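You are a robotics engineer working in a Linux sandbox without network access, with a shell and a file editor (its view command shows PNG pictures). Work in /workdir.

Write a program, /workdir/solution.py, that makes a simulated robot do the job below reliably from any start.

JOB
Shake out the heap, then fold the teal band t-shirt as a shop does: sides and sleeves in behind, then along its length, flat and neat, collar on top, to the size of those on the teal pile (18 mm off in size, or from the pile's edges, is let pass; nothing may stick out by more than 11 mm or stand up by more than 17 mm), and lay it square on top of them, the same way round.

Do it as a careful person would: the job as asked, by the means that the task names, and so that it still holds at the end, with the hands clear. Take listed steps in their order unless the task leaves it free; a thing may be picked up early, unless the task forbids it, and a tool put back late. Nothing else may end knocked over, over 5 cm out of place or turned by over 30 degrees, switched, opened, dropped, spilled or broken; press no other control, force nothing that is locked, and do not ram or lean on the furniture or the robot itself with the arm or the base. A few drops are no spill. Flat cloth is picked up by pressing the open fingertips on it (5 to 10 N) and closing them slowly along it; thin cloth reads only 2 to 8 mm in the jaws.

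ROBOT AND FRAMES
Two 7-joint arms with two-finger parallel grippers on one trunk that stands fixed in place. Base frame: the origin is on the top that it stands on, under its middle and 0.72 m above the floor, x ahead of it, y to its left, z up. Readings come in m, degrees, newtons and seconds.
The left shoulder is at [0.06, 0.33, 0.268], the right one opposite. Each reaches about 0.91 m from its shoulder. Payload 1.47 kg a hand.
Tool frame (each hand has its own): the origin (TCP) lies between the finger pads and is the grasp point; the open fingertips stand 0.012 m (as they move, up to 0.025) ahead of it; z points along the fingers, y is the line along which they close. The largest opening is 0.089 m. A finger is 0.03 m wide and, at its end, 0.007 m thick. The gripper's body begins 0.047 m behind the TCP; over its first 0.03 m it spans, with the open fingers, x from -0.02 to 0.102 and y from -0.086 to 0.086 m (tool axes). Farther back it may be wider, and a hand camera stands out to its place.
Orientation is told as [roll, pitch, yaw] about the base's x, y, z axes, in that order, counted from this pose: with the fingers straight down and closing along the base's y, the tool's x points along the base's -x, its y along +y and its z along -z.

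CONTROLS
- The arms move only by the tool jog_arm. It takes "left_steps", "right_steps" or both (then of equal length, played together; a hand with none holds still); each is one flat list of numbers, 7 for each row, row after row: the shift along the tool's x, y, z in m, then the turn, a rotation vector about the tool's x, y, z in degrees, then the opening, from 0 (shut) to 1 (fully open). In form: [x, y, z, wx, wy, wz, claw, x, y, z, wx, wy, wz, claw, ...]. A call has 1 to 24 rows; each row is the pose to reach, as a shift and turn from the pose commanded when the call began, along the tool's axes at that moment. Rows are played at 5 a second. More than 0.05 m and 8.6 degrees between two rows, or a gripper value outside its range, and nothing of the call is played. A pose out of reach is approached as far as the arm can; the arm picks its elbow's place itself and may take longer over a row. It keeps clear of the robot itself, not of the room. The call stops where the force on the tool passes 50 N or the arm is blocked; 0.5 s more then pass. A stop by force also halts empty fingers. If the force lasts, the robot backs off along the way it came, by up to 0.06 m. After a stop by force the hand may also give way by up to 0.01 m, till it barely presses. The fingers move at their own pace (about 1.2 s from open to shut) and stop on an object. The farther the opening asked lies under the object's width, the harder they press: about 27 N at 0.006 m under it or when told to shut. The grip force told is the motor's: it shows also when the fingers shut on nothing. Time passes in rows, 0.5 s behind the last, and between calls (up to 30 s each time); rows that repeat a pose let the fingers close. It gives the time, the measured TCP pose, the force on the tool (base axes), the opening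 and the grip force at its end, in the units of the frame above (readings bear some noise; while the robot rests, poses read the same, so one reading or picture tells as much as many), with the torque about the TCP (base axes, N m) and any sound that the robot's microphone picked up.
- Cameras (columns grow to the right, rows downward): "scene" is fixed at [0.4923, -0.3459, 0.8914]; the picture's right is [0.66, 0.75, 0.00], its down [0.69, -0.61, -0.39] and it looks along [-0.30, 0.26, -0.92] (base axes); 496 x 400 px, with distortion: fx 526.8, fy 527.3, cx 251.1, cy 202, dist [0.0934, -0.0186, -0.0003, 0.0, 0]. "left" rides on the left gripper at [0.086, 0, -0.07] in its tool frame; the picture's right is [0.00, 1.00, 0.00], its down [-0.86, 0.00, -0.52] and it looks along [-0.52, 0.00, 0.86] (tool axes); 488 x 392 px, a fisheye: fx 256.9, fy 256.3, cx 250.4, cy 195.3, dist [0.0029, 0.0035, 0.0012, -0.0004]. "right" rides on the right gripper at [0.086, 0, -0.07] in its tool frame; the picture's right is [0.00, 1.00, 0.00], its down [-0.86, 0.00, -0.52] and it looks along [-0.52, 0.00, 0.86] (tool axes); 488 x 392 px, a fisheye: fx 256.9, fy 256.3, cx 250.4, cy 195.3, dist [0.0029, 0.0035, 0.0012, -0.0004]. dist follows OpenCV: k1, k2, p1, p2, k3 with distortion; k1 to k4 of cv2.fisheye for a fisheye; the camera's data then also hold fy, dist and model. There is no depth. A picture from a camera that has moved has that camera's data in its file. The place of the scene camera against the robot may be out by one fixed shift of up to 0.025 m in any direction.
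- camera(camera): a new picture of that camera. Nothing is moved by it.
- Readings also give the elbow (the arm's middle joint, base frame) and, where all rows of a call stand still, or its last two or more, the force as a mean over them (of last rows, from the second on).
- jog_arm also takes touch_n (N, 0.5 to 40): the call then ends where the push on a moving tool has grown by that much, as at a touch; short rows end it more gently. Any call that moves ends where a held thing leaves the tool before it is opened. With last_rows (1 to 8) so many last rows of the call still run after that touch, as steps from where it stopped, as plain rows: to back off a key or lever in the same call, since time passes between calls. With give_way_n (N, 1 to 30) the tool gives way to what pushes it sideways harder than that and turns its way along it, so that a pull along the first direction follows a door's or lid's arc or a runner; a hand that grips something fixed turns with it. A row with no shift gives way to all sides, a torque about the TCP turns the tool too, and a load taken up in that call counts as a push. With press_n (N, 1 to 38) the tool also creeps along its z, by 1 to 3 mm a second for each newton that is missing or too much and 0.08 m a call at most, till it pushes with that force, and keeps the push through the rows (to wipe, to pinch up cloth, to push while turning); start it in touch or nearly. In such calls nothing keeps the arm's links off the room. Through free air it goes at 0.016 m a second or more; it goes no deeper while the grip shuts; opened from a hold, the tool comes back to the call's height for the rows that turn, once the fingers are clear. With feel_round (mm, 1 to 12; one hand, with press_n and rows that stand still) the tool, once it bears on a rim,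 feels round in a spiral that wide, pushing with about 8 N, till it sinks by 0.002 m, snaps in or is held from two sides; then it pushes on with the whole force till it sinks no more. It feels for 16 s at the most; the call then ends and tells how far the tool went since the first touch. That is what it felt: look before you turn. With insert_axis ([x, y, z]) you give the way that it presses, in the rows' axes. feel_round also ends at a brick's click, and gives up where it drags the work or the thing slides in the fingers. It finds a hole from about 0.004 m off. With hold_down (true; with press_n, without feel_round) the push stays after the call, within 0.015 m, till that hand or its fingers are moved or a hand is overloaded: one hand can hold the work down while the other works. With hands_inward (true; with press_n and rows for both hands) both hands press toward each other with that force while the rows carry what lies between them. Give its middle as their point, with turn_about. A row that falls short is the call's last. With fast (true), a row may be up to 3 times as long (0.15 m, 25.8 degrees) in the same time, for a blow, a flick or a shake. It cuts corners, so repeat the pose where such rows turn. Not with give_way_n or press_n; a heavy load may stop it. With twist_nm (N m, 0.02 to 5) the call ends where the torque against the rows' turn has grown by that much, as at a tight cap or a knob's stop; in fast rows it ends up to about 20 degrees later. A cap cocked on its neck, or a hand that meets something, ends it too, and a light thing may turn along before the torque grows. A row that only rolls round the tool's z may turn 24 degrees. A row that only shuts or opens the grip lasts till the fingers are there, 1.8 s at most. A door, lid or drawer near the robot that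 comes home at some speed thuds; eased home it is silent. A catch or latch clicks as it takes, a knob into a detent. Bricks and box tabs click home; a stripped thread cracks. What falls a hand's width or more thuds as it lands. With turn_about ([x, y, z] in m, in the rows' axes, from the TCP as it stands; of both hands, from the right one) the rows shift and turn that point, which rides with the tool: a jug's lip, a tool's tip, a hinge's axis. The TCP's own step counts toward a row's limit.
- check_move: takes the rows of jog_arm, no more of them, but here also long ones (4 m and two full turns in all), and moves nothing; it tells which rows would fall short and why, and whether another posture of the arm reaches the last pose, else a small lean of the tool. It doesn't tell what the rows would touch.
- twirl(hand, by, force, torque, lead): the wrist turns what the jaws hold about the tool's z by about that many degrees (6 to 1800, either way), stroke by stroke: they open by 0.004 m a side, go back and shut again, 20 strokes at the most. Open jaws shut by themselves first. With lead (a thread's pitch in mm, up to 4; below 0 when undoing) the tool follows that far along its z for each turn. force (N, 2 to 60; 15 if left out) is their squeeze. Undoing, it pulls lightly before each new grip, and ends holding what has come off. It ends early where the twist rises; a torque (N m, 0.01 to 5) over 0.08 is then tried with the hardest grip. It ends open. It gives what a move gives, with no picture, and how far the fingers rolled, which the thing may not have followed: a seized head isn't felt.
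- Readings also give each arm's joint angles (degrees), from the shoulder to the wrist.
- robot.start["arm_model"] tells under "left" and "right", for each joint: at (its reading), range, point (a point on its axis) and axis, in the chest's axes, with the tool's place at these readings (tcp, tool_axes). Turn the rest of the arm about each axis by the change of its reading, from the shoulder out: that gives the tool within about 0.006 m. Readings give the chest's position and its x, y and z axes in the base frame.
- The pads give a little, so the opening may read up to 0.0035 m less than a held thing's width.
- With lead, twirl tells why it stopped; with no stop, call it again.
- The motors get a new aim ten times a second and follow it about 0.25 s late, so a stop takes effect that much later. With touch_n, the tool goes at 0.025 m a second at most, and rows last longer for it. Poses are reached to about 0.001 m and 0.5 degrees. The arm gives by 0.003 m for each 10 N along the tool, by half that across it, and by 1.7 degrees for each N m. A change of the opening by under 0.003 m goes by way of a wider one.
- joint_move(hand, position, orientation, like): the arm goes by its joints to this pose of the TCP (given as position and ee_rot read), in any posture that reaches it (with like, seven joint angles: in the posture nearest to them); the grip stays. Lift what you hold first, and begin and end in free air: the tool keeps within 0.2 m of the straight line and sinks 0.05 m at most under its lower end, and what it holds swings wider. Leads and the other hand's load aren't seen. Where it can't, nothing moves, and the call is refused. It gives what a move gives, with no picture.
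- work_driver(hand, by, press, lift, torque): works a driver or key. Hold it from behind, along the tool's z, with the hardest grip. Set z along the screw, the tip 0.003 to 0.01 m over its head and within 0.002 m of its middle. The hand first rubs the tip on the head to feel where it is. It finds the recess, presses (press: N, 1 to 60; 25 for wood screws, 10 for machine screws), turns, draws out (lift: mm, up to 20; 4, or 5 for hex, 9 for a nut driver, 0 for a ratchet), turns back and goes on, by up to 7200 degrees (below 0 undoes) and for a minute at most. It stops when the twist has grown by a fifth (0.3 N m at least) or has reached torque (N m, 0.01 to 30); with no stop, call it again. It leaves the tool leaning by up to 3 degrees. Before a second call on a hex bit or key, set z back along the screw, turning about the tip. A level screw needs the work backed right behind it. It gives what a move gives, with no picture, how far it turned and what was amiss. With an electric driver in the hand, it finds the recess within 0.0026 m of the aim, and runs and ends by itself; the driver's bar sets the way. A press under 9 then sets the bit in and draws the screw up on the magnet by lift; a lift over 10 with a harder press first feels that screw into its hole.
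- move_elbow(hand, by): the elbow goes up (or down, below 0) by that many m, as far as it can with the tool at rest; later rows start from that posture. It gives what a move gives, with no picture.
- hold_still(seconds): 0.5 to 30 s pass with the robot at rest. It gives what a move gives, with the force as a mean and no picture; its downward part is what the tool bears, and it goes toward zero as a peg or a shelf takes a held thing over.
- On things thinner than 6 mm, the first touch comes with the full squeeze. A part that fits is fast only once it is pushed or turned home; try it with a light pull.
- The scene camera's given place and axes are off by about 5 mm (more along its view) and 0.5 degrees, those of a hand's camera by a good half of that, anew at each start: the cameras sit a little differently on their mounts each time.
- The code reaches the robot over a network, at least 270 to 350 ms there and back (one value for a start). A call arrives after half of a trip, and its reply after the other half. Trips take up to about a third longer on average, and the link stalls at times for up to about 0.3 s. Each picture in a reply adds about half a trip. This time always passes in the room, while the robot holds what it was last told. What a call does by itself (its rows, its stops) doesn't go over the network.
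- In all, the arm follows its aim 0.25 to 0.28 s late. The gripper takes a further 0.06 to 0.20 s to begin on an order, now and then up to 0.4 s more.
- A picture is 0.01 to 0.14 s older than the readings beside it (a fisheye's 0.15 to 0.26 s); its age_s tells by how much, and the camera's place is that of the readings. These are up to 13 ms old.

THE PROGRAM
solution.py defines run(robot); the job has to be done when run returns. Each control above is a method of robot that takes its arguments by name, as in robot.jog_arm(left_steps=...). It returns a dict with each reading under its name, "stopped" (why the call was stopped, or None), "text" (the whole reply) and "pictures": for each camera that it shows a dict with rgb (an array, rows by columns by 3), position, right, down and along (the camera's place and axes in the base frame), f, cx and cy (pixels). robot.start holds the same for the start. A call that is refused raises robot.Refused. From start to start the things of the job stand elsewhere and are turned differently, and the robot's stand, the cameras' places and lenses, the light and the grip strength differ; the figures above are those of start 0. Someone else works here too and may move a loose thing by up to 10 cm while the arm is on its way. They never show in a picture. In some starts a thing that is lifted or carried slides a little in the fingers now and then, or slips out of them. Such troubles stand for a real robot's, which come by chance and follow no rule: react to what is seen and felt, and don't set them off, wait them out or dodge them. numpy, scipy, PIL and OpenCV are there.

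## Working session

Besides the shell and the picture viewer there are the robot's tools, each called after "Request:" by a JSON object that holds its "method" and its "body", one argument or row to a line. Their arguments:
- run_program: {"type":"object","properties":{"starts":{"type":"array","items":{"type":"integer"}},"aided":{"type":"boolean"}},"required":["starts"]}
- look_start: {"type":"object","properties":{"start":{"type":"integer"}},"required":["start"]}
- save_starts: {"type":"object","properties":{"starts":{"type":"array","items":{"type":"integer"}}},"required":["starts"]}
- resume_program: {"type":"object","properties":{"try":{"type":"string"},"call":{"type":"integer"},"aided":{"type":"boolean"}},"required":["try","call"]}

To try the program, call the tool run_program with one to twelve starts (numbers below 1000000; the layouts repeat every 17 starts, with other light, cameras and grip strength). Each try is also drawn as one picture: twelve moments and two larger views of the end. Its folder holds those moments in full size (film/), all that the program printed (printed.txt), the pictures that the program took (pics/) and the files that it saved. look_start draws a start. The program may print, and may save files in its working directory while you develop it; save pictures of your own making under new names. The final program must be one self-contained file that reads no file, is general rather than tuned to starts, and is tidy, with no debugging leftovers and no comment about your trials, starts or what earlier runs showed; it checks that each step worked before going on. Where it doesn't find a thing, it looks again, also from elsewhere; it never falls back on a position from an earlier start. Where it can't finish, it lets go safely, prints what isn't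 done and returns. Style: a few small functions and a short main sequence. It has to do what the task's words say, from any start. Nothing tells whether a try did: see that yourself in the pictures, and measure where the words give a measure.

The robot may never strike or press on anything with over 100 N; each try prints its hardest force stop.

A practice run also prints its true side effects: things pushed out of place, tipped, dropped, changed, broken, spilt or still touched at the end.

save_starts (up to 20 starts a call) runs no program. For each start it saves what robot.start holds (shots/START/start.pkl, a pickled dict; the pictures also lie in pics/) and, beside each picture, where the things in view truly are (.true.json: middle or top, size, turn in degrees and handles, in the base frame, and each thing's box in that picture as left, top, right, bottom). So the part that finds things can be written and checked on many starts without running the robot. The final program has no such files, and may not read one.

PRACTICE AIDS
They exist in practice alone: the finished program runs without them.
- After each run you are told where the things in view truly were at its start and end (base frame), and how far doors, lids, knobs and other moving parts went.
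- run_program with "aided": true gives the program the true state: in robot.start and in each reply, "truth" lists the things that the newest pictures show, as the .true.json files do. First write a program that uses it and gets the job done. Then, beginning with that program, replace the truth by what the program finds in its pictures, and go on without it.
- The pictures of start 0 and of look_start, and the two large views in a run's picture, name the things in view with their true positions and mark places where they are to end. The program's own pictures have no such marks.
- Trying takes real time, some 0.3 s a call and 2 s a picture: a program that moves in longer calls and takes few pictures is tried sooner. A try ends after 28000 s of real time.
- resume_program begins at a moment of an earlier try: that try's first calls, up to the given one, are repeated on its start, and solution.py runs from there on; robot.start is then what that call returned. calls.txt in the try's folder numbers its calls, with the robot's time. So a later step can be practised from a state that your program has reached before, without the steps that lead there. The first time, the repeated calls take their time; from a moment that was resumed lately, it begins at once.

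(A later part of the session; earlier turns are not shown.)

View /workdir/view/m_a.png

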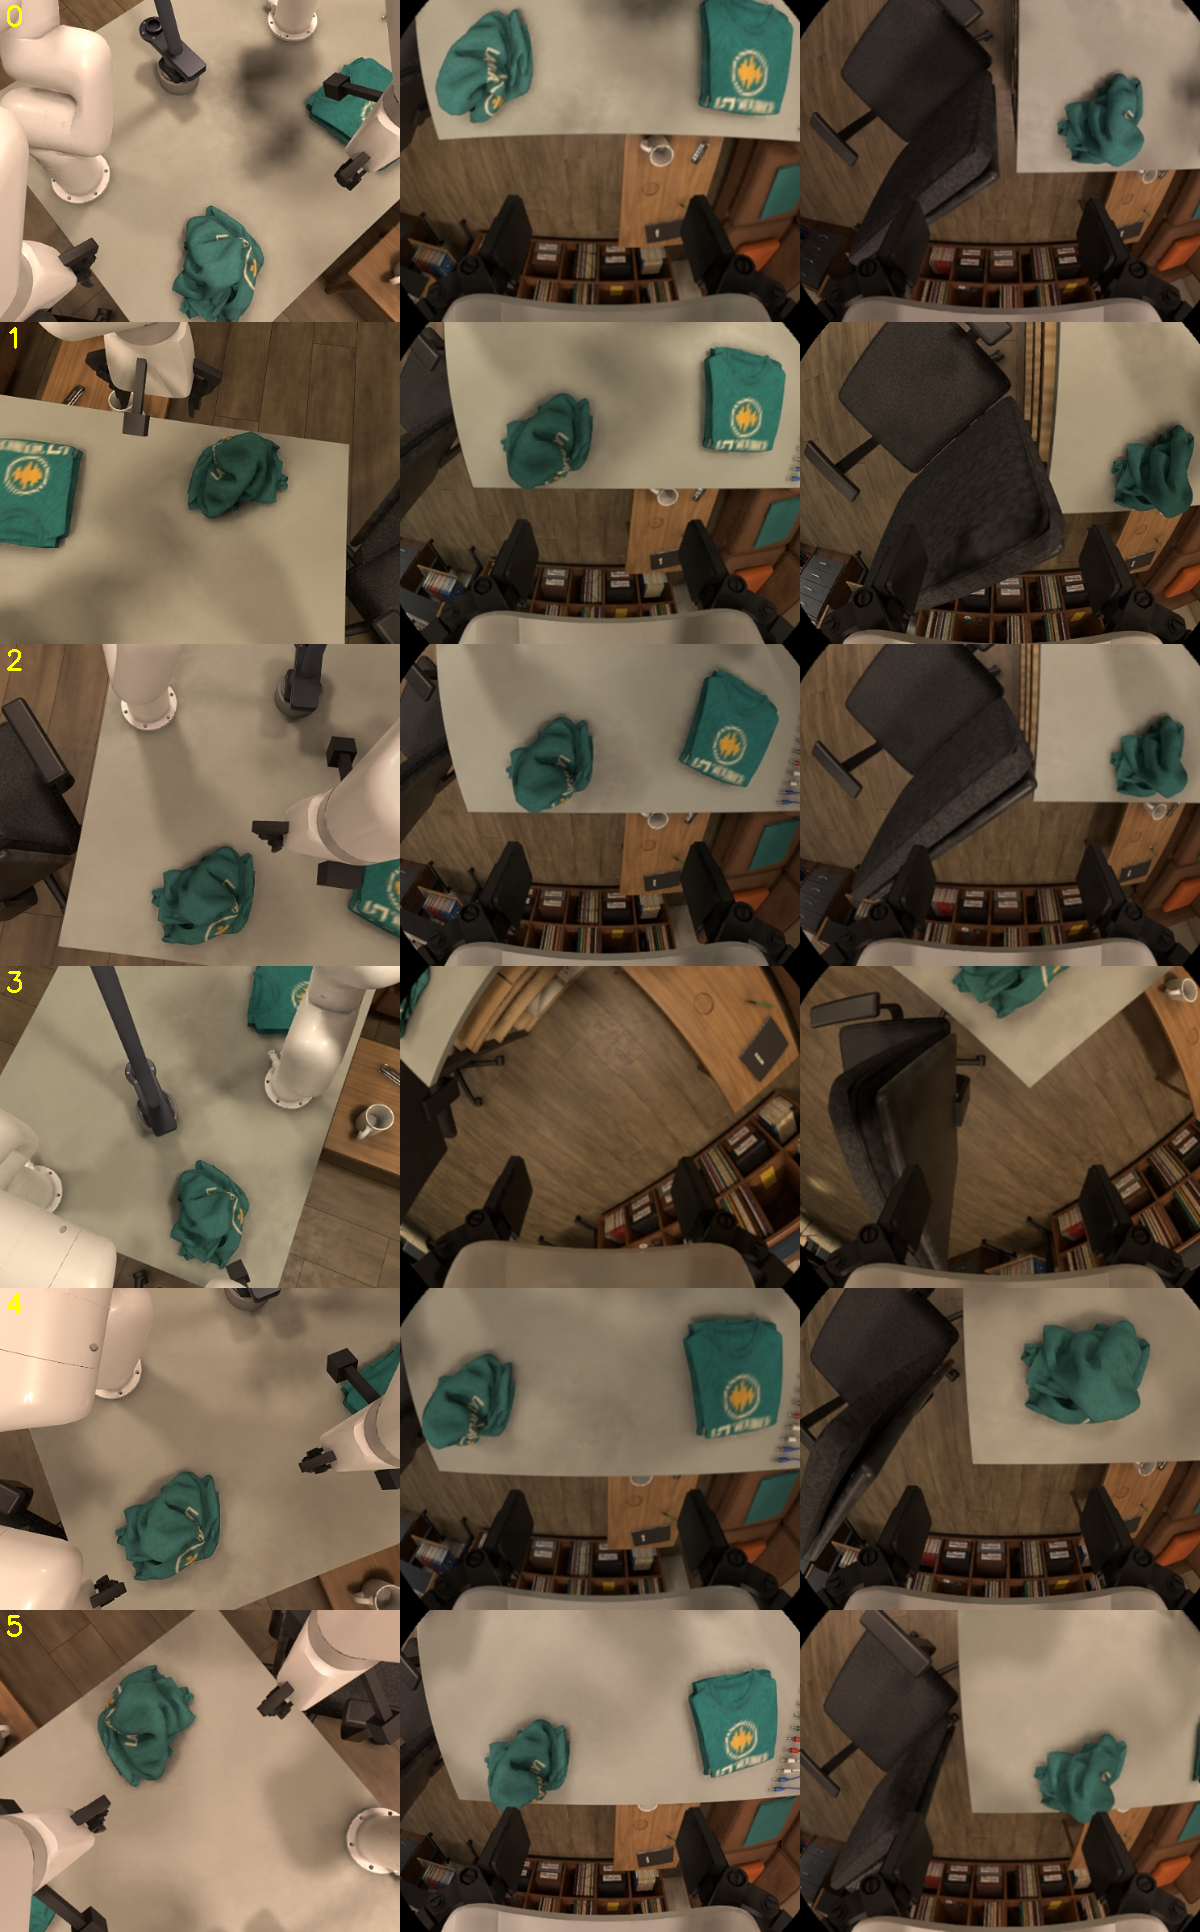

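View /workdir/view/m_b.png

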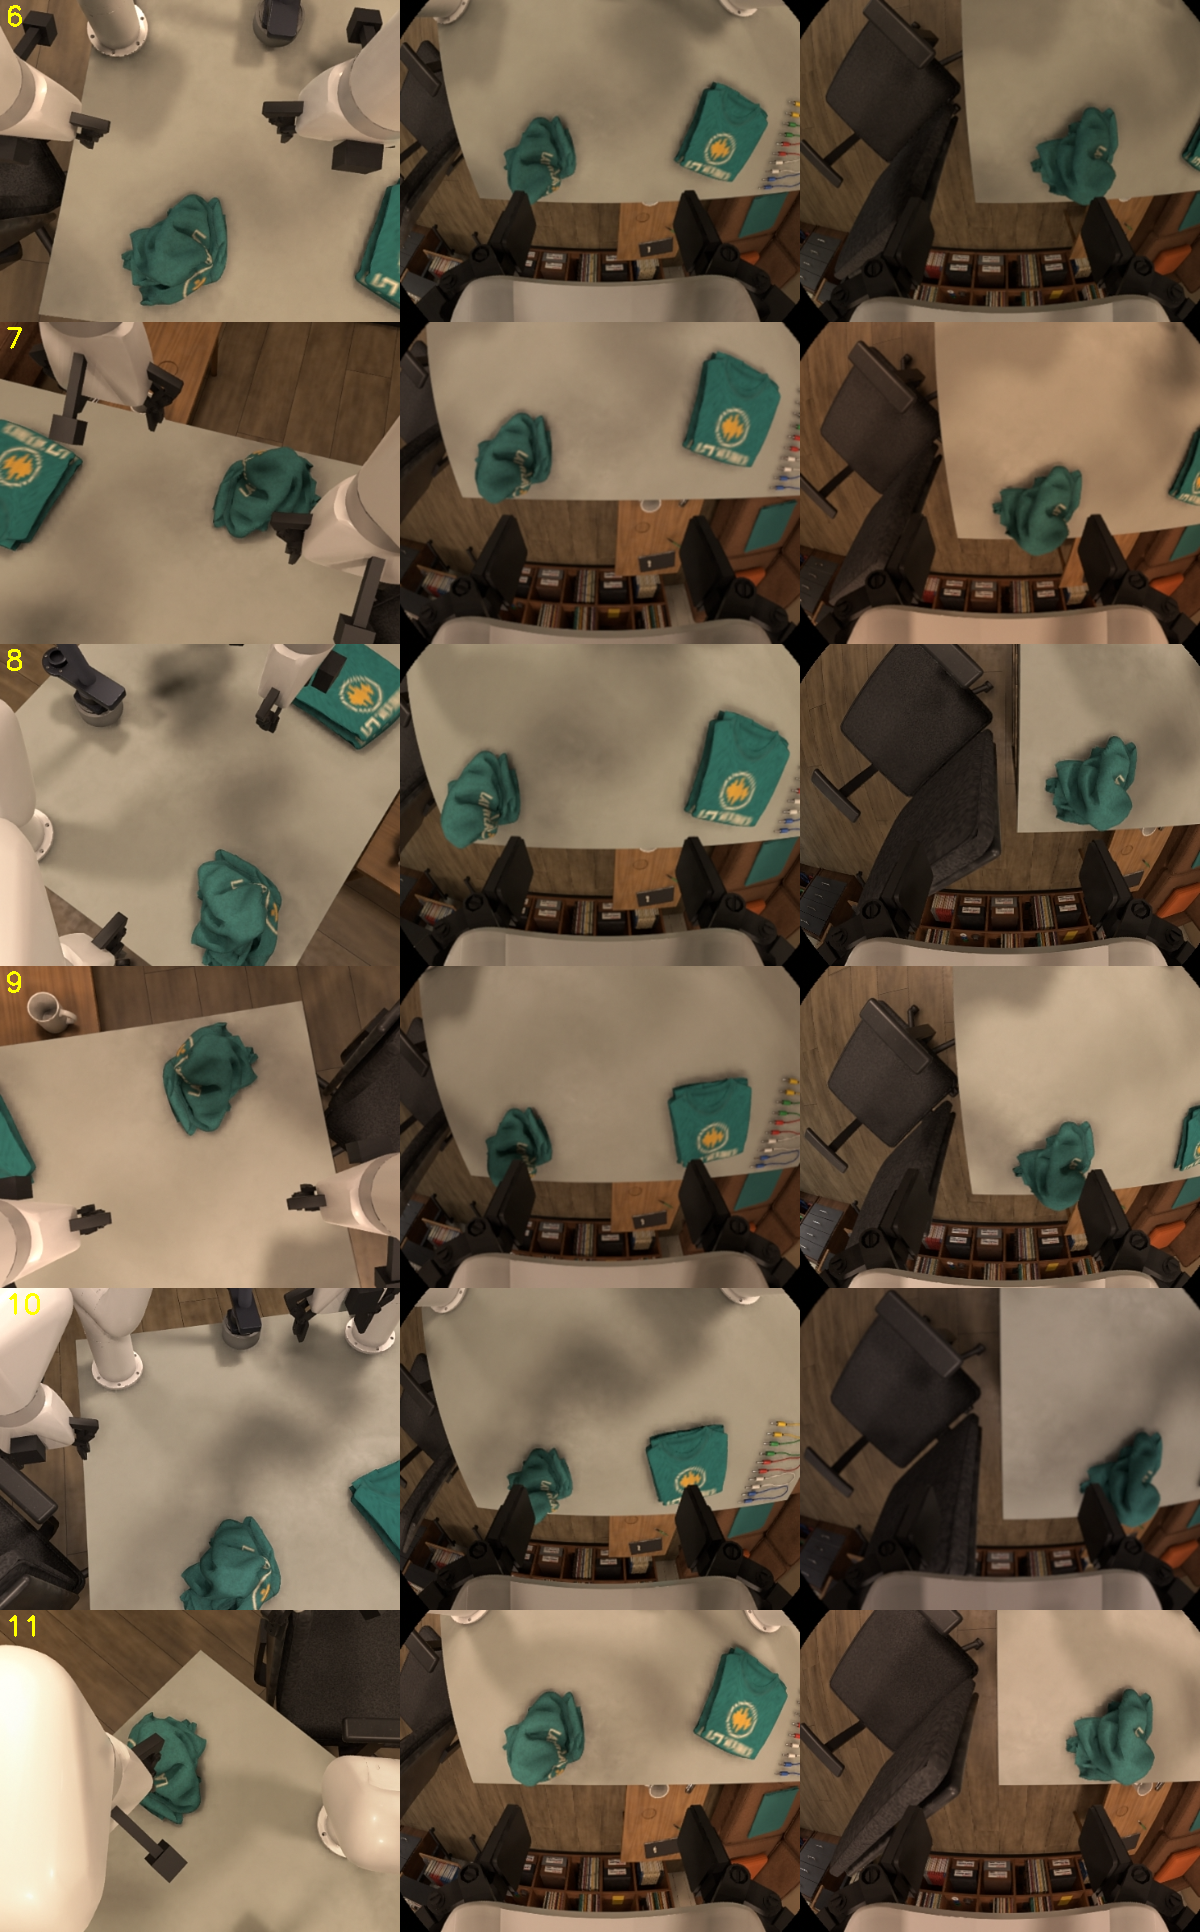

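View /workdir/view/m_c.png

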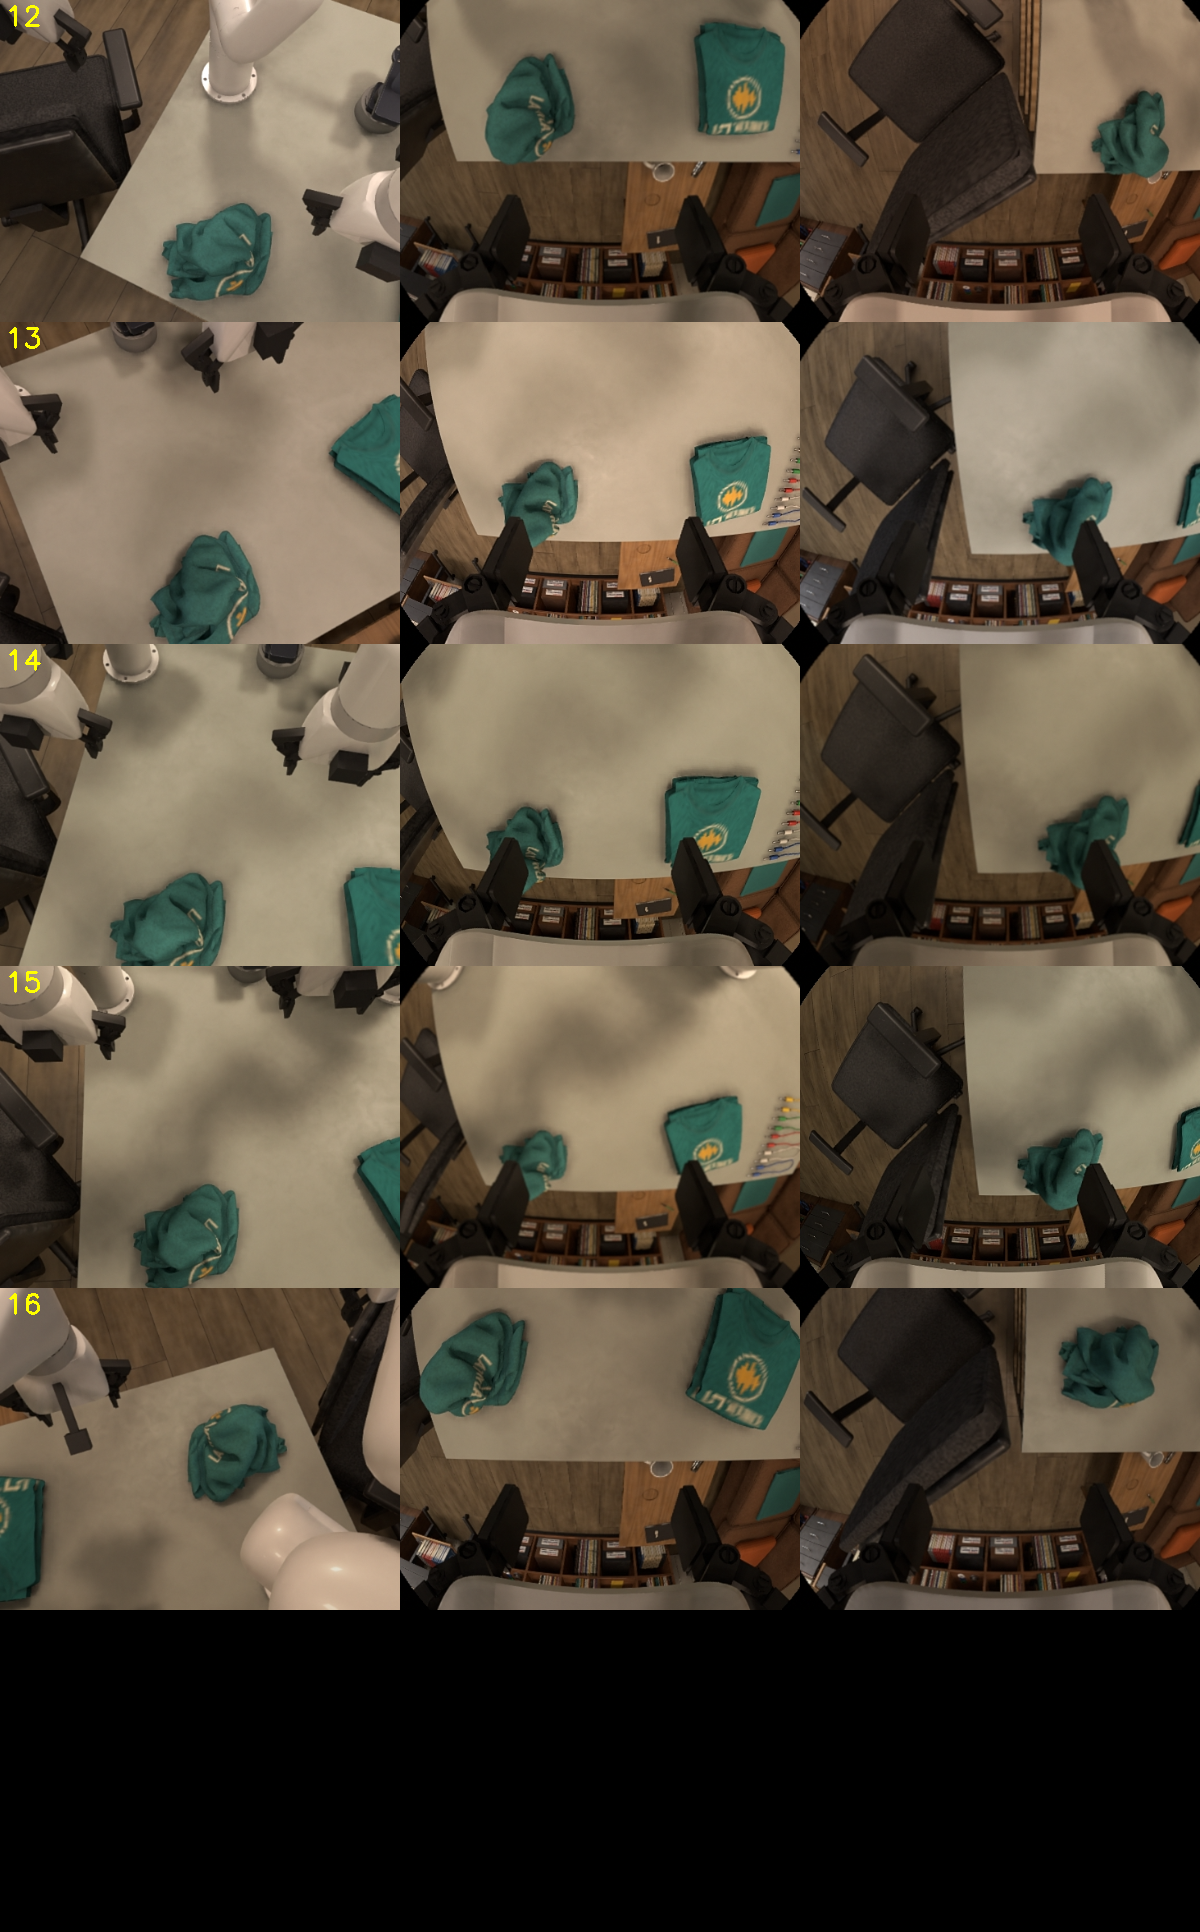

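Request:
{"method": "look_start", "body": {
  "start": 3
}}

```text
time: 0.0
left_position: [0.4939, 0.4441, 0.2722]
left_ee_rot: [0.0, 0.0, 0.0]
left_wrist_force: [0.3, 0.2, -0.7]
left_wrist_torque: [-0.04, 0.01, 0.04]
left_grip_width: 0.0889
left_grasp_force: 0.0
left_joint angles: [-44.2, -6.2, 28.2, 115.7, 3.1, 69.9, 162.7]
left_elbow: [0.0873, 0.3182, 0.566]
right_position: [0.4629, 0.0044, 0.2977]
right_ee_rot: [0.0, 0.0, 0.0]
right_wrist_force: [-0.1, -0.5, 0.0]
right_wrist_torque: [0.05, -0.03, -0.01]
right_grip_width: 0.0887
right_grasp_force: 0.1
right_joint angles: [31.3, 8.9, 9.2, 94.8, -1.5, 76.4, -139.2]
right_elbow: [0.1375, -0.2712, 0.5484]
chest position: [0.0, -0.0, 0.2679]
chest axes: [[1.0, 0.0, 0.0], [0.0, 1.0, 0.0], [0.0, 0.0, 1.0]]
pictures: runs/002_start3/pics/000_scene.png, runs/002_start3/pics/000_right.png, runs/002_start3/pics/000_left.png
```

```bash
cd /workdir; cat > dev/ortho.py <<'E'
import pickle,numpy as np,cv2
def project(pic,P):
    d=np.asarray(P,float)-pic['position']
    x,y,z=d@pic['right'],d@pic['down'],d@pic['along']
    k=pic['dist']
    if pic['model']=='fisheye':
        r=np.hypot(x,y)+1e-12; t=np.arctan2(r,z)
        s=t*(1+k[0]*t**2+k[1]*t**4+k[2]*t**6+k[3]*t**8)/r
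        u,v=x*s,y*s; ok=t<1.15
    else:
        a,b=x/np.maximum(z,1e-6),y/np.maximum(z,1e-6); r2=a*a+b*b
        g=1+k[0]*r2+k[1]*r2**2+k[4]*r2**3
        u=a*g+2*k[2]*a*b+k[3]*(r2+2*a*a); v=b*g+k[2]*(r2+2*b*b)+2*k[3]*a*b; ok=(z>0)&(r2<1)
    return np.where(ok,u*pic['f']+pic['cx'],-99),np.where(ok,v*pic['fy']+pic['cy'],-99)
def ortho(pic,x0=-0.4,x1=0.9,y0=-0.7,y1=0.8,res=0.004,z=0):
    X,Y=np.meshgrid(np.arange(x1,x0,-res),np.arange(y1,y0,-res),indexing='ij')
    u,v=project(pic,np.dstack([X,Y,X*0+z]))
    return cv2.remap(pic['rgb'],u.astype('f4'),v.astype('f4'),cv2.INTER_LINEAR)
if __name__=='__main__':
    ims=[]
    for i in range(17):
        s=pickle.load(open(f'/workdir/shots/{i}/start.pkl','rb'))
        o=None
        for c in ['right','left','scene']:
            p=dict(s['pictures'][c])
            if c!='scene': p['rgb']=p['rgb'].copy(); p['rgb'][260:]=0
            a=ortho(p)
            o=a if o is None else np.where((a.sum(2)>0)[...,None]&((o.sum(2)==0)[...,None]|(c=='left')|(i==3)),a,o)
        o=o.copy()
        for y in (-.33,.33,0): cv2.circle(o,(int((0.8-y)/.004),int((0.9-0.06)/.004)),15 if y else 3,(255,0,0),1)
        for x in np.arange(-.4,.9,.2): cv2.line(o,(0,int((.9-x)/.004)),(8,int((.9-x)/.004)),(255,255,0))
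        cv2.putText(o,str(i),(15,25),0,0.9,(255,255,0),2)
        ims.append(o)
    ims+= [ims[0]*0]*3
    cv2.imwrite('/workdir/view/o.png',np.vstack([np.hstack(ims[k:k+5]) for k in range(0,20,5)])[...,::-1])
E
python3 dev/ortho.py
```

```text
(no output)
```

View /workdir/view/o.png

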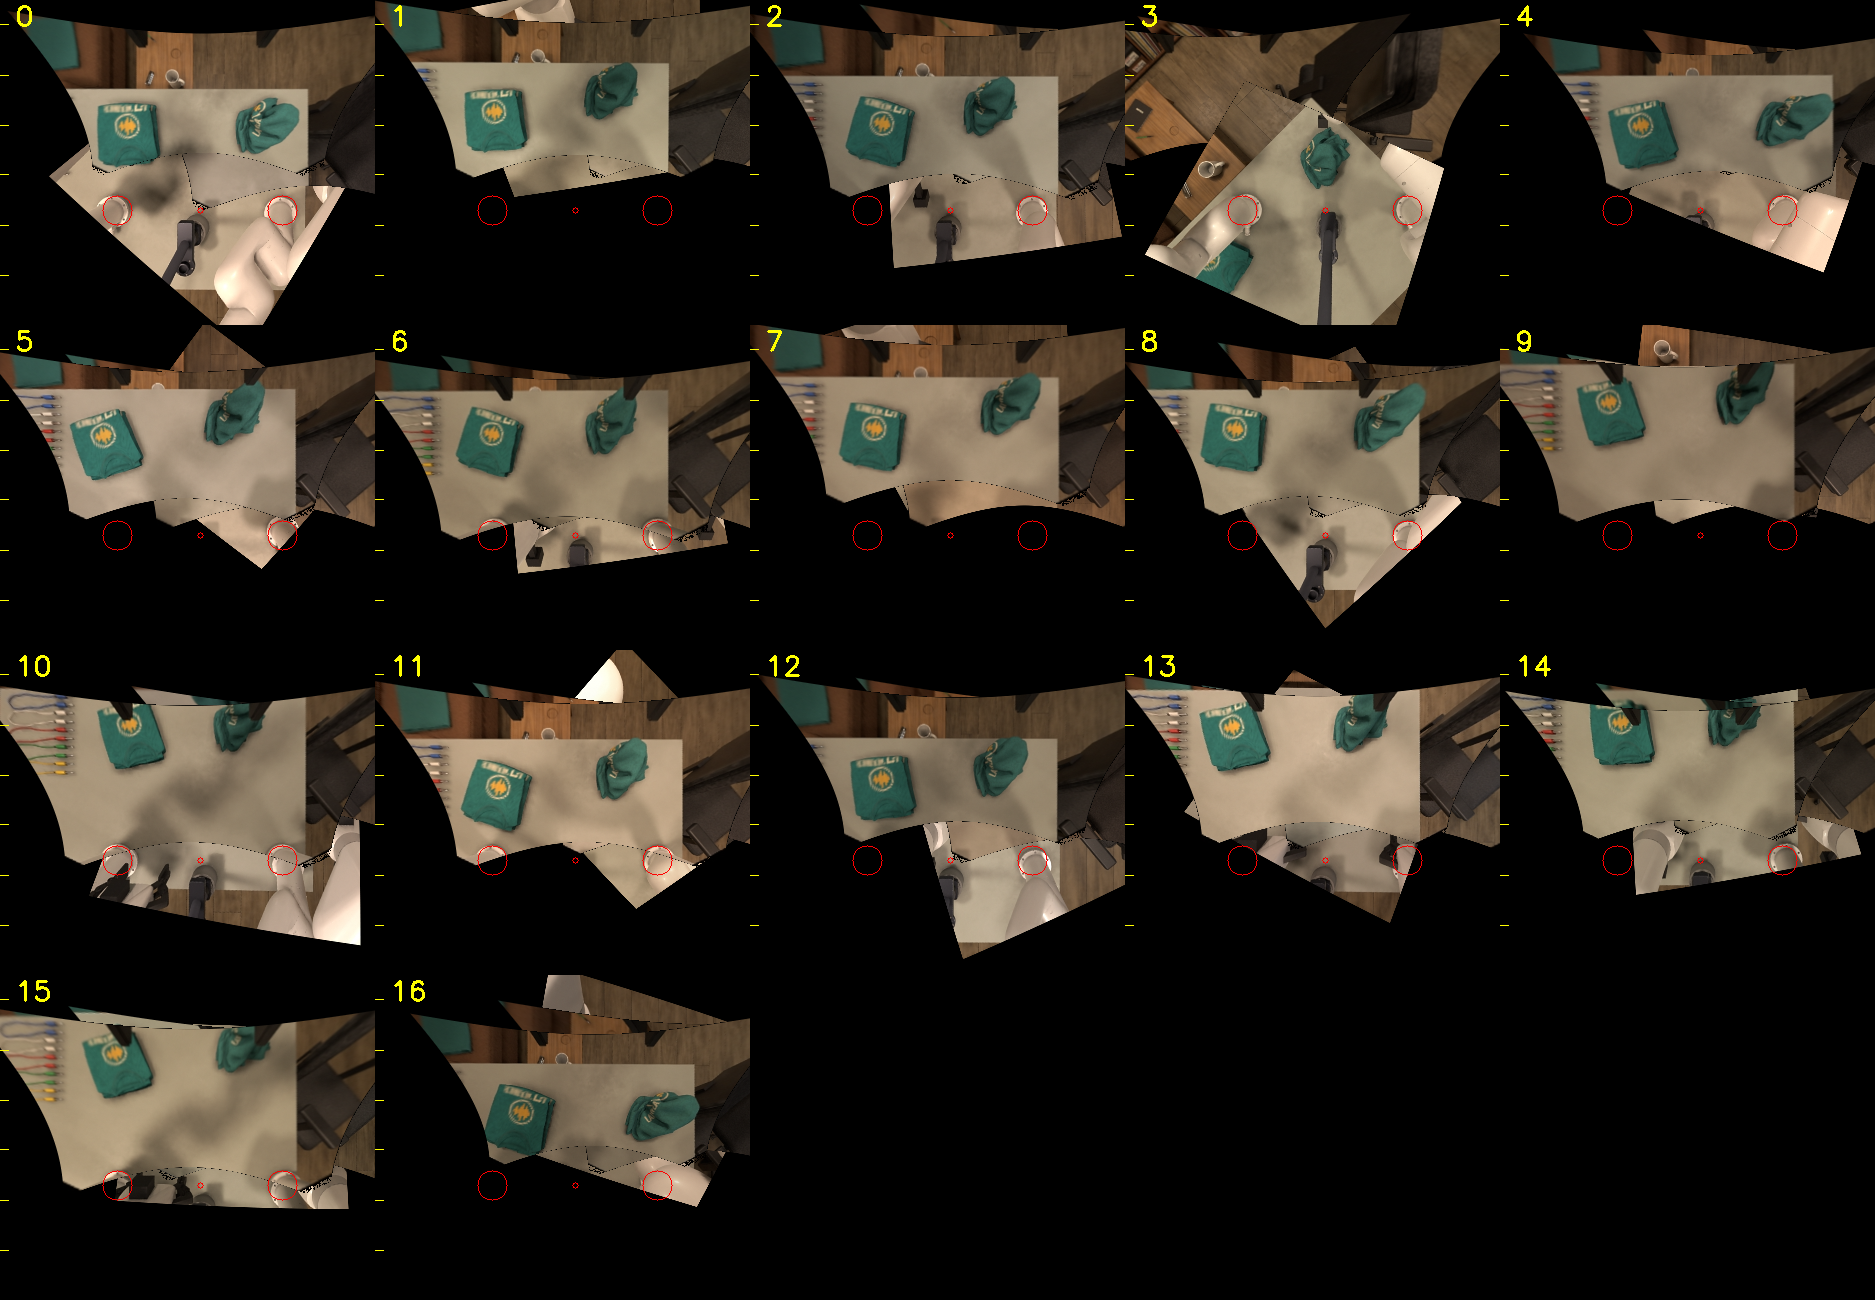

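```bash
cd /workdir; cat > dev/lib0.py <<'E'
import time
import numpy as np
import cv2
from scipy.spatial.transform import Rotation as Rot, Slerp

HANDS = ("left", "right")
DOWN = Rot.from_matrix(np.diag([-1.0, 1.0, -1.0]))


def aim(yaw=0.0, pitch=0.0, roll=0.0):
    return Rot.from_euler("xyz", [roll, pitch, yaw], degrees=True) * DOWN


class Arms:
    def __init__(self, robot):
        self.robot = robot
        self.now = dict(robot.start)
        self.pos, self.rot, self.claw = {}, {}, {}
        for h in HANDS:
            self.sync(h)
            self.claw[h] = 1.0 if self.now[h + "_grasp_force"] < 5 and self.now[h+"_grip_width"] > 0.08 else (0.0 if self.now[h + "_grasp_force"] >= 5 else self.now[h+"_grip_width"]/0.089)

    def sync(self, h):
        r, p, y = self.now[h + "_ee_rot"]
        self.pos[h], self.rot[h] = np.array(self.now[h + "_position"]), aim(y, p, r)

    def play(self, rows, **options):
        """rows: hand -> list of (position, rotation, claw), one for each row."""
        n = len(next(iter(rows.values())))
        for i in range(0, n, 24):
            steps = {}
            for h, poses in rows.items():
                back = self.rot[h].inv()
                steps[h + "_steps"] = [float(v) for p, r, c in poses[i:i + 24]
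                                       for v in (*back.apply(p - self.pos[h]), *(back * r).as_rotvec(degrees=True), c)]
            t = time.time()
            self.now.update(self.robot.jog_arm(**steps, **options))
            for h, poses in rows.items():
                self.pos[h], self.rot[h], self.claw[h] = poses[i:i + 24][-1]
                off = np.linalg.norm(self.pos[h] - self.now[h + "_position"])
                if self.now["stopped"] or "press_n" in options or off > 0.004:
                    self.sync(h)
            print("  jog %d rows real %.1f t=%.1f" % (len(poses[i:i+24]), time.time() - t, self.now["time"]), self.now["stopped"], *[(h[0], self.now[h+"_position"], self.now[h+"_ee_rot"], self.now[h+"_wrist_force"], self.now[h+"_grip_width"]) for h in rows], flush=True)
            if self.now["stopped"]:
                return False
        return True

    def go(self, step=0.045, **goals):
        """goals: hand -> one or more (position, rotation, claw); None keeps a part as it is."""
        options = {k: goals.pop(k) for k in list(goals) if k not in HANDS}
        goals = {h: g if isinstance(g, list) else [g] for h, g in goals.items()}
        rows = {h: [] for h in goals}
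        last = {h: (self.pos[h], self.rot[h], self.claw[h]) for h in goals}
        for k in range(len(next(iter(goals.values())))):
            nxt = {h: tuple(o if v is None else v for v, o in zip((*g[k], None, None), last[h])) for h, g in goals.items()}
            n = max(max(np.linalg.norm(np.subtract(nxt[h][0], last[h][0])) / step,
                        np.degrees((last[h][1].inv() * nxt[h][1]).magnitude()) / 8.0, 1) for h in goals)
            n = int(np.ceil(n))
            for h in goals:
                (p0, r0, c0), (p1, r1, c1) = last[h], nxt[h]
                turn = (r0.inv() * r1).as_rotvec()
                rows[h] += [(p0 + (np.array(p1) - p0) * t, r0 * Rot.from_rotvec(turn * t), c0 + (c1 - c0) * t) for t in np.arange(1, n + 1) / n]
                last[h] = rows[h][-1]
        return self.play(rows, **options)

    def shot(self, cam):
        t = time.time()
        r = self.robot.camera(camera=cam)
        print("  cam", cam, "real %.1f" % (time.time() - t), flush=True)
        if "truth" in r: print("   truth", [o for o in r["truth"] if "band" in o["name"]])
        return r["pictures"][cam]
E
cat > dev/x1.py <<'E'

def run(robot):
    import os
    print(os.getcwd(), os.listdir("."), [a for a in dir(robot) if not a.startswith("_")])
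    a = Arms(robot)
    heap = [o for o in robot.start["truth"] if "band" in o["name"]][0]
    c = np.array(heap["centre"])
    a.go(left=([0.35, 0.25, 0.5], aim(0, 30)), right=([0.35, -0.25, 0.5], aim(0, 30)))
    print(a.now.keys(), a.now["text"], list(a.now["pictures"]))
    a.shot("left"); a.shot("right")
    a.go(right=[([c[0], c[1], 0.2], aim()), ([c[0], c[1], 0.06],)])
    a.go(right=(None, None, 0.0))
    a.go(right=[([c[0], c[1], 0.3],), ([0.4, -0.1, 0.7],)], left=[([0.35, 0.35, 0.45], aim(0, 0)), ([0.4, 0.45, 0.35], aim(-90, -45))])
    print(a.now["text"])
    a.shot("left"); a.shot("scene")
    t=time.time(); robot.hold_still(seconds=3); print("hold 3 s", time.time()-t)
    a.shot("left")
E
cat dev/lib0.py dev/x1.py > solution.py
```

```text
(no output)
```

Request:
{"method": "run_program", "body": {
  "starts": [13],
  "aided": true
}}

```text
start 13: the program ran to its end; ended at 20 s after 10 calls; force stops 0; side effects: ts tee is still touched; picture: runs/003_start13/film.png
truly, at the start (base frame, m): teal band t-shirt middle [0.602, -0.129, 0.035], its own corners (two of the hem, then the upper outer ends) [[0.524, -0.11, 0.002], [0.602, -0.106, 0.001], [0.601, -0.229, 0.001], [0.556, -0.046, 0.003]], the middle of its top edge [0.684, -0.196, 0.002], 17% lying open
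truly, at the end (base frame, m): teal band t-shirt middle [0.484, -0.111, 0.423], its own corners (two of the hem, then the upper outer ends) [[0.424, -0.127, 0.342], [0.488, -0.114, 0.409], [0.519, -0.166, 0.331], [0.405, -0.085, 0.265]], the middle of its top edge [0.583, -0.117, 0.334], 12% lying open; folded teal t-shirt middle [0.541, 0.345, 0.031], turned 107.0 degrees; folded teal t-shirt middle [0.543, 0.336, 0.01], turned 104.0 degrees; yellow jack plug middle [0.408, 0.589, 0.007], turned 180.0 degrees; yellow jack plug middle [0.443, 0.589, 0.007], turned 180.0 degrees; green jack plug middle [0.475, 0.589, 0.007], turned 180.0 degrees; green jack plug middle [0.51, 0.589, 0.007], turned 180.0 degrees
8)
  jog 1 rows real 48.8 t=10.6 None ('r', [0.5997, -0.1307, 0.0614], [0.1, -0.1, 0.1], [-0.5, -0.3, 2.3], 0.0144)
  jog 19 rows real 51.8 t=14.4 None ('r', [0.4904, -0.1142, 0.5191], [0.1, -0.1, 0.2], [-0.1, 0.3, -1.9], 0.0138) ('l', [0.3809, 0.4122, 0.3886], [-10.2, -28.0, -50.7], [0.4, 0.4, 0.7], 0.089)
time: 14.4
left_position: [0.3809, 0.4122, 0.3886]
left_ee_rot: [-10.2, -28.0, -50.7]
left_wrist_force: [0.4, 0.4, 0.7]
left_wrist_torque: [-0.02, 0.0, -0.01]
left_grip_width: 0.089
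left_grasp_force: 0.0
left_joint angles: [109.4, -104.8, -21.7, 112.4, -55.2, 130.1, -175.1]
left_elbow: [0.1788, 0.6018, 0.2397]
right_position: [0.4904, -0.1142, 0.5191]
right_ee_rot: [0.1, -0.1, 0.2]
right_wrist_force: [-0.1, 0.3, -1.9]
right_wrist_torque: [0.06, 0.01, -0.01]
right_grip_width: 0.0138
right_grasp_force: 26.2
right_joint angles: [175.8, -34.0, -96.9, 35.9, -45.7, 129.1, -135.6]
right_elbow: [0.2318, -0.2918, 0.5098]
right hand out of reach, approached as far as the arm can: row 14 (row 14: joint 1 at its end (1 is at the shoulder); short by 0.029 m and 0.0 degrees)
left joints allow a turn about the tool's z of: [10.0, -360.0]
right joints allow a turn about the tool's z of: [310.0, -40.0]
chest position: [-0.0002, 0.0002, 0.2681]
chest axes: [[1.0, -0.0002, 0.0], [0.0002, 1.0, 0.0], [0.0, 0.0, 1.0]]
  cam left real 7.7
   truth [{'name': 'teal band t-shirt', 'centre': [0.485, -0.11, 0.423], 'corners': [[0.402, -0.166, 0.377], [0.581, -0.123, 0.337], [0.518, -0.025, 0.308], [0.369, -0.105, 0.351]], 'top_z': 0.547, 'own_corners': [[0.425, -0.128, 0.342], [0.488, -0.114, 0.409], [0.52, -0.165, 0.331], [0.406, -0.082, 0.264]], 'lies_open': 0.12, 'neck': [0.583, -0.115, 0.334]}]
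  cam scene real 6.3
   truth [{'name': 'teal band t-shirt', 'centre': [0.485, -0.111, 0.423], 'corners': [[0.401, -0.165, 0.376], [0.582, -0.124, 0.337], [0.517, -0.026, 0.307], [0.368, -0.106, 0.352]], 'top_z': 0.547, 'own_corners': [[0.424, -0.127, 0.342], [0.489, -0.114, 0.409], [0.519, -0.166, 0.331], [0.405, -0.085, 0.265]], 'lies_open': 0.12, 'neck': [0.583, -0.116, 0.334]}]
hold 3 s 36.593987703323364
  cam left real 4.6
   truth [{'name': 'teal band t-shirt', 'centre': [0.484, -0.111, 0.423], 'corners': [[0.401, -0.165, 0.377], [0.582, -0.125, 0.337], [0.517, -0.027, 0.306], [0.367, -0.103, 0.353]], 'top_z': 0.547, 'own_corners': [[0.424, -0.127, 0.342], [0.488, -0.114, 0.409], [0.519, -0.166, 0.331], [0.405, -0.085, 0.265]], 'lies_open': 0.12, 'neck': [0.583, -0.117, 0.334]}]
```

```bash
cd /workdir; ls -R runs/003_start13; cat runs/003_start13/printed.txt | cut -c1-400 | head -50; cat runs/003_start13/calls.txt | cut -c1-200
```

```text
runs/003_start13:
calls.txt
film
film.png
pics
printed.txt
solution.py

runs/003_start13/film:
00_0s.png
01_0s.png
02_7s.png
03_7s.png
04_7s.png
05_14s.png
06_14s.png
07_15s.png
08_15s.png
09_15s.png
10_20s.png
11_20s.png

runs/003_start13/pics:
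000_left.json
000_left.png
000_right.json
000_right.png
000_scene.json
000_scene.png
002_left.json
002_left.png
003_right.json
003_right.png
009_left.json
009_left.png
010_scene.json
010_scene.png
012_left.json
012_left.png
/workdir/runs/003_start13 ['.link', 'solution.py', 'printed.txt', 'pics'] ['Refused', 'start']
  jog 7 rows real 3.1 t=2.5 None ('l', [0.3503, 0.2497, 0.4981], [0.2, 29.9, 0.2], [0.1, -0.2, 0.3], 0.089) ('r', [0.3494, -0.2513, 0.5032], [-0.2, 29.9, 0.0], [-0.9, -0.2, -0.1], 0.0888)
dict_keys(['stopped', 'text', 'time', 'left_position', 'left_ee_rot', 'left_wrist_force', 'left_wrist_torque', 'left_grip_width', 'left_grasp_force', 'left_joint angles', 'left_elbow', 'right_position', 'right_ee_rot', 'right_wrist_force', 'right_wrist_torque', 'right_grip_width', 'right_grasp_force', 'right_joint angles', 'right_elbow', 'chest position', 'chest axes', 'truth', 'pictures', 'arm_mo
left_position: [0.3503, 0.2497, 0.4981]
left_ee_rot: [0.2, 29.9, 0.2]
left_wrist_force: [0.1, -0.2, 0.3]
left_wrist_torque: [-0.02, 0.01, 0.02]
left_grip_width: 0.089
left_grasp_force: 0.2
left_joint angles: [23.4, 1.3, -13.7, 68.9, 7.7, 139.1, -165.8]
left_elbow: [0.1187, 0.3167, 0.5616]
right_position: [0.3494, -0.2513, 0.5032]
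right_ee_rot: [-0.2, 29.9, 0.0]
right_wrist_force: [-0.9, -0.2, -0.1]
right_wrist_torque: [0.02, 0.02, 0.0]
right_grip_width: 0.0888
right_grasp_force: 0.0
right_joint angles: [115.1, -11.9, -91.3, 67.6, 1.3, 139.4, -152.7]
right_elbow: [0.1346, -0.3631, 0.5594]
left joints allow a turn about the tool's z of: [0.0, -340.0]
right joints allow a turn about the tool's z of: [330.0, -90.0]
chest position: [-0.0002, 0.0002, 0.2681]
chest axes: [[1.0, 0.0001, 0.0], [-0.0001, 1.0, 0.0], [0.0, 0.0, 1.0]] []
  cam left real 2.4
   truth [{'name': 'teal band t-shirt', 'centre': [0.602, -0.129, 0.035], 'corners': [[0.558, -0.223, 0.006], [0.693, -0.209, 0.007], [0.655, -0.052, 0.01], [0.508, -0.043, 0.004]], 'top_z': 0.127, 'own_corners': [[0.524, -0.11, 0.002], [0.602, -0.106, 0.001], [0.601, -0.229, 0.001], [0.556, -0.046, 0.003]], 'lies_open': 0.17, 'neck': [0.684, -0.196, 0.002]}]
  cam right real 1.8
   truth [{'name': 'teal band t-shirt', 'centre': [0.602, -0.129, 0.035], 'corners': [[0.558, -0.223, 0.006], [0.693, -0.209, 0.007], [0.655, -0.052, 0.01], [0.508, -0.043, 0.004]], 'top_z': 0.127, 'own_corners': [[0.524, -0.11, 0.002], [0.602, -0.106, 0.001], [0.601, -0.229, 0.001], [0.556, -0.046, 0.003]], 'lies_open': 0.17, 'neck': [0.684, -0.196, 0.002]}]
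  jog 14 rows real 10.7 t=7.1 None ('r', [0.6002, -0.1298, 0.0623], [0.0, 0.1, 0.2], [0.0, -0.2, 1.1], 0.0888)
  jog 1 rows real 48.8 t=10.6 None ('r', [0.5997, -0.1307, 0.0614], [0.1, -0.1, 0.1], [-0.5, -0.3, 2.3], 0.0144)
  jog 19 rows real 51.8 t=14.4 None ('r', [0.4904, -0.1142, 0.5191], [0.1, -0.1, 0.2], [-0.1, 0.3, -1.9], 0.0138) ('l', [0.3809, 0.4122, 0.3886], [-10.2, -28.0, -50.7], [0.4, 0.4, 0.7], 0.089)
time: 14.4
left_position: [0.3809, 0.4122, 0.3886]
left_ee_rot: [-10.2, -28.0, -50.7]
left_wrist_force: [0.4, 0.4, 0.7]
left_wrist_torque: [-0.02, 0.0, -0.01]
left_grip_width: 0.089
left_grasp_force: 0.0
left_joint angles: [109.4, -104.8, -21.7, 112.4, -55.2, 130.1, -175.1]
left_elbow: [0.1788, 0.6018, 0.2397]
right_position: [0.4904, -0.1142, 0.5191]
right_ee_rot: [0.1, -0.1, 0.2]
right_wrist_force: [-0.1, 0.3, -1.9]
right_wrist_torque: [0.06, 0.01, -0.01]
right_grip_width: 0.0138
right_grasp_force: 26.2
right_joint angles: [175.8, -34.0, -96.9, 35.9, -45.7, 129.1, -135.6]
right_elbow: [0.2318, -0.2918, 0.5098]
right hand out of reach, approached as far as the arm can: row 14 (row 14: joint 1 at its end (1 is at the shoulder); short by 0.029 m and 0.0 degrees)
left joints allow a turn about the tool's z of: [10.0, -360.0]
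right joints allow a turn about the tool's z of: [310.0, -40.0]
1 2.5 s jog_arm
2 2.8 s camera
3 3.3 s camera
4 7.1 s jog_arm
5 10.6 s jog_arm
6 14.4 s jog_arm
7 14.7 s camera
8 15.2 s camera
9 19.2 s hold_still
10 19.5 s camera
```

View /workdir/runs/003_start13/film.png

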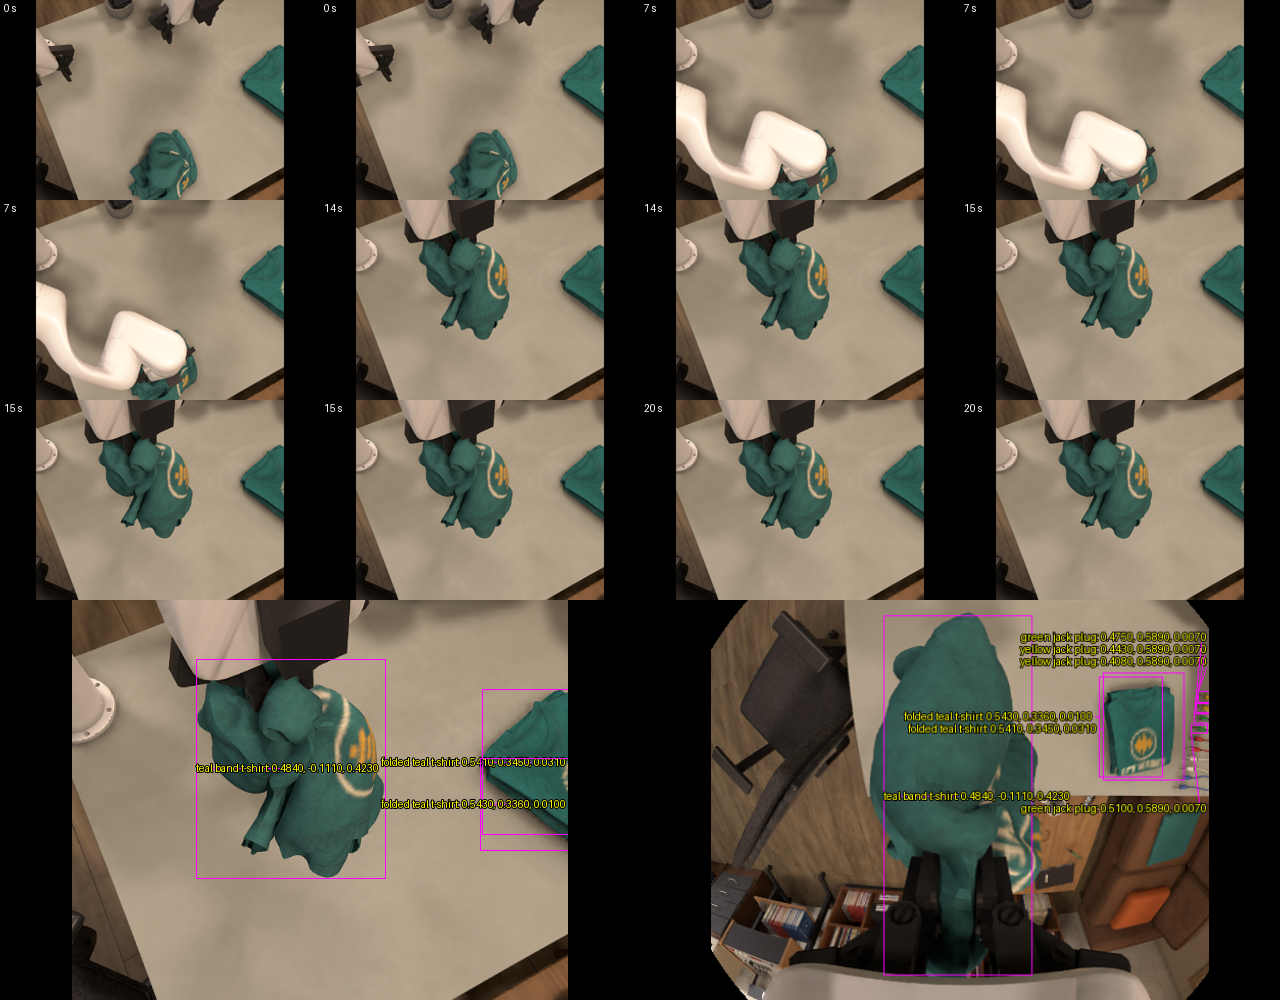

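```bash
cd /workdir; python3 - <<'E'
import cv2,numpy as np
r='runs/003_start13/pics/'
a=[cv2.resize(cv2.imread(r+n),(976,784),interpolation=cv2.INTER_CUBIC) for n in ['002_left.png','003_right.png','009_left.png','010_scene.png']]
cv2.imwrite('view/a.png',np.vstack([np.hstack(a[:2]),np.hstack(a[2:])]))
E
```

```text
(no output)
```

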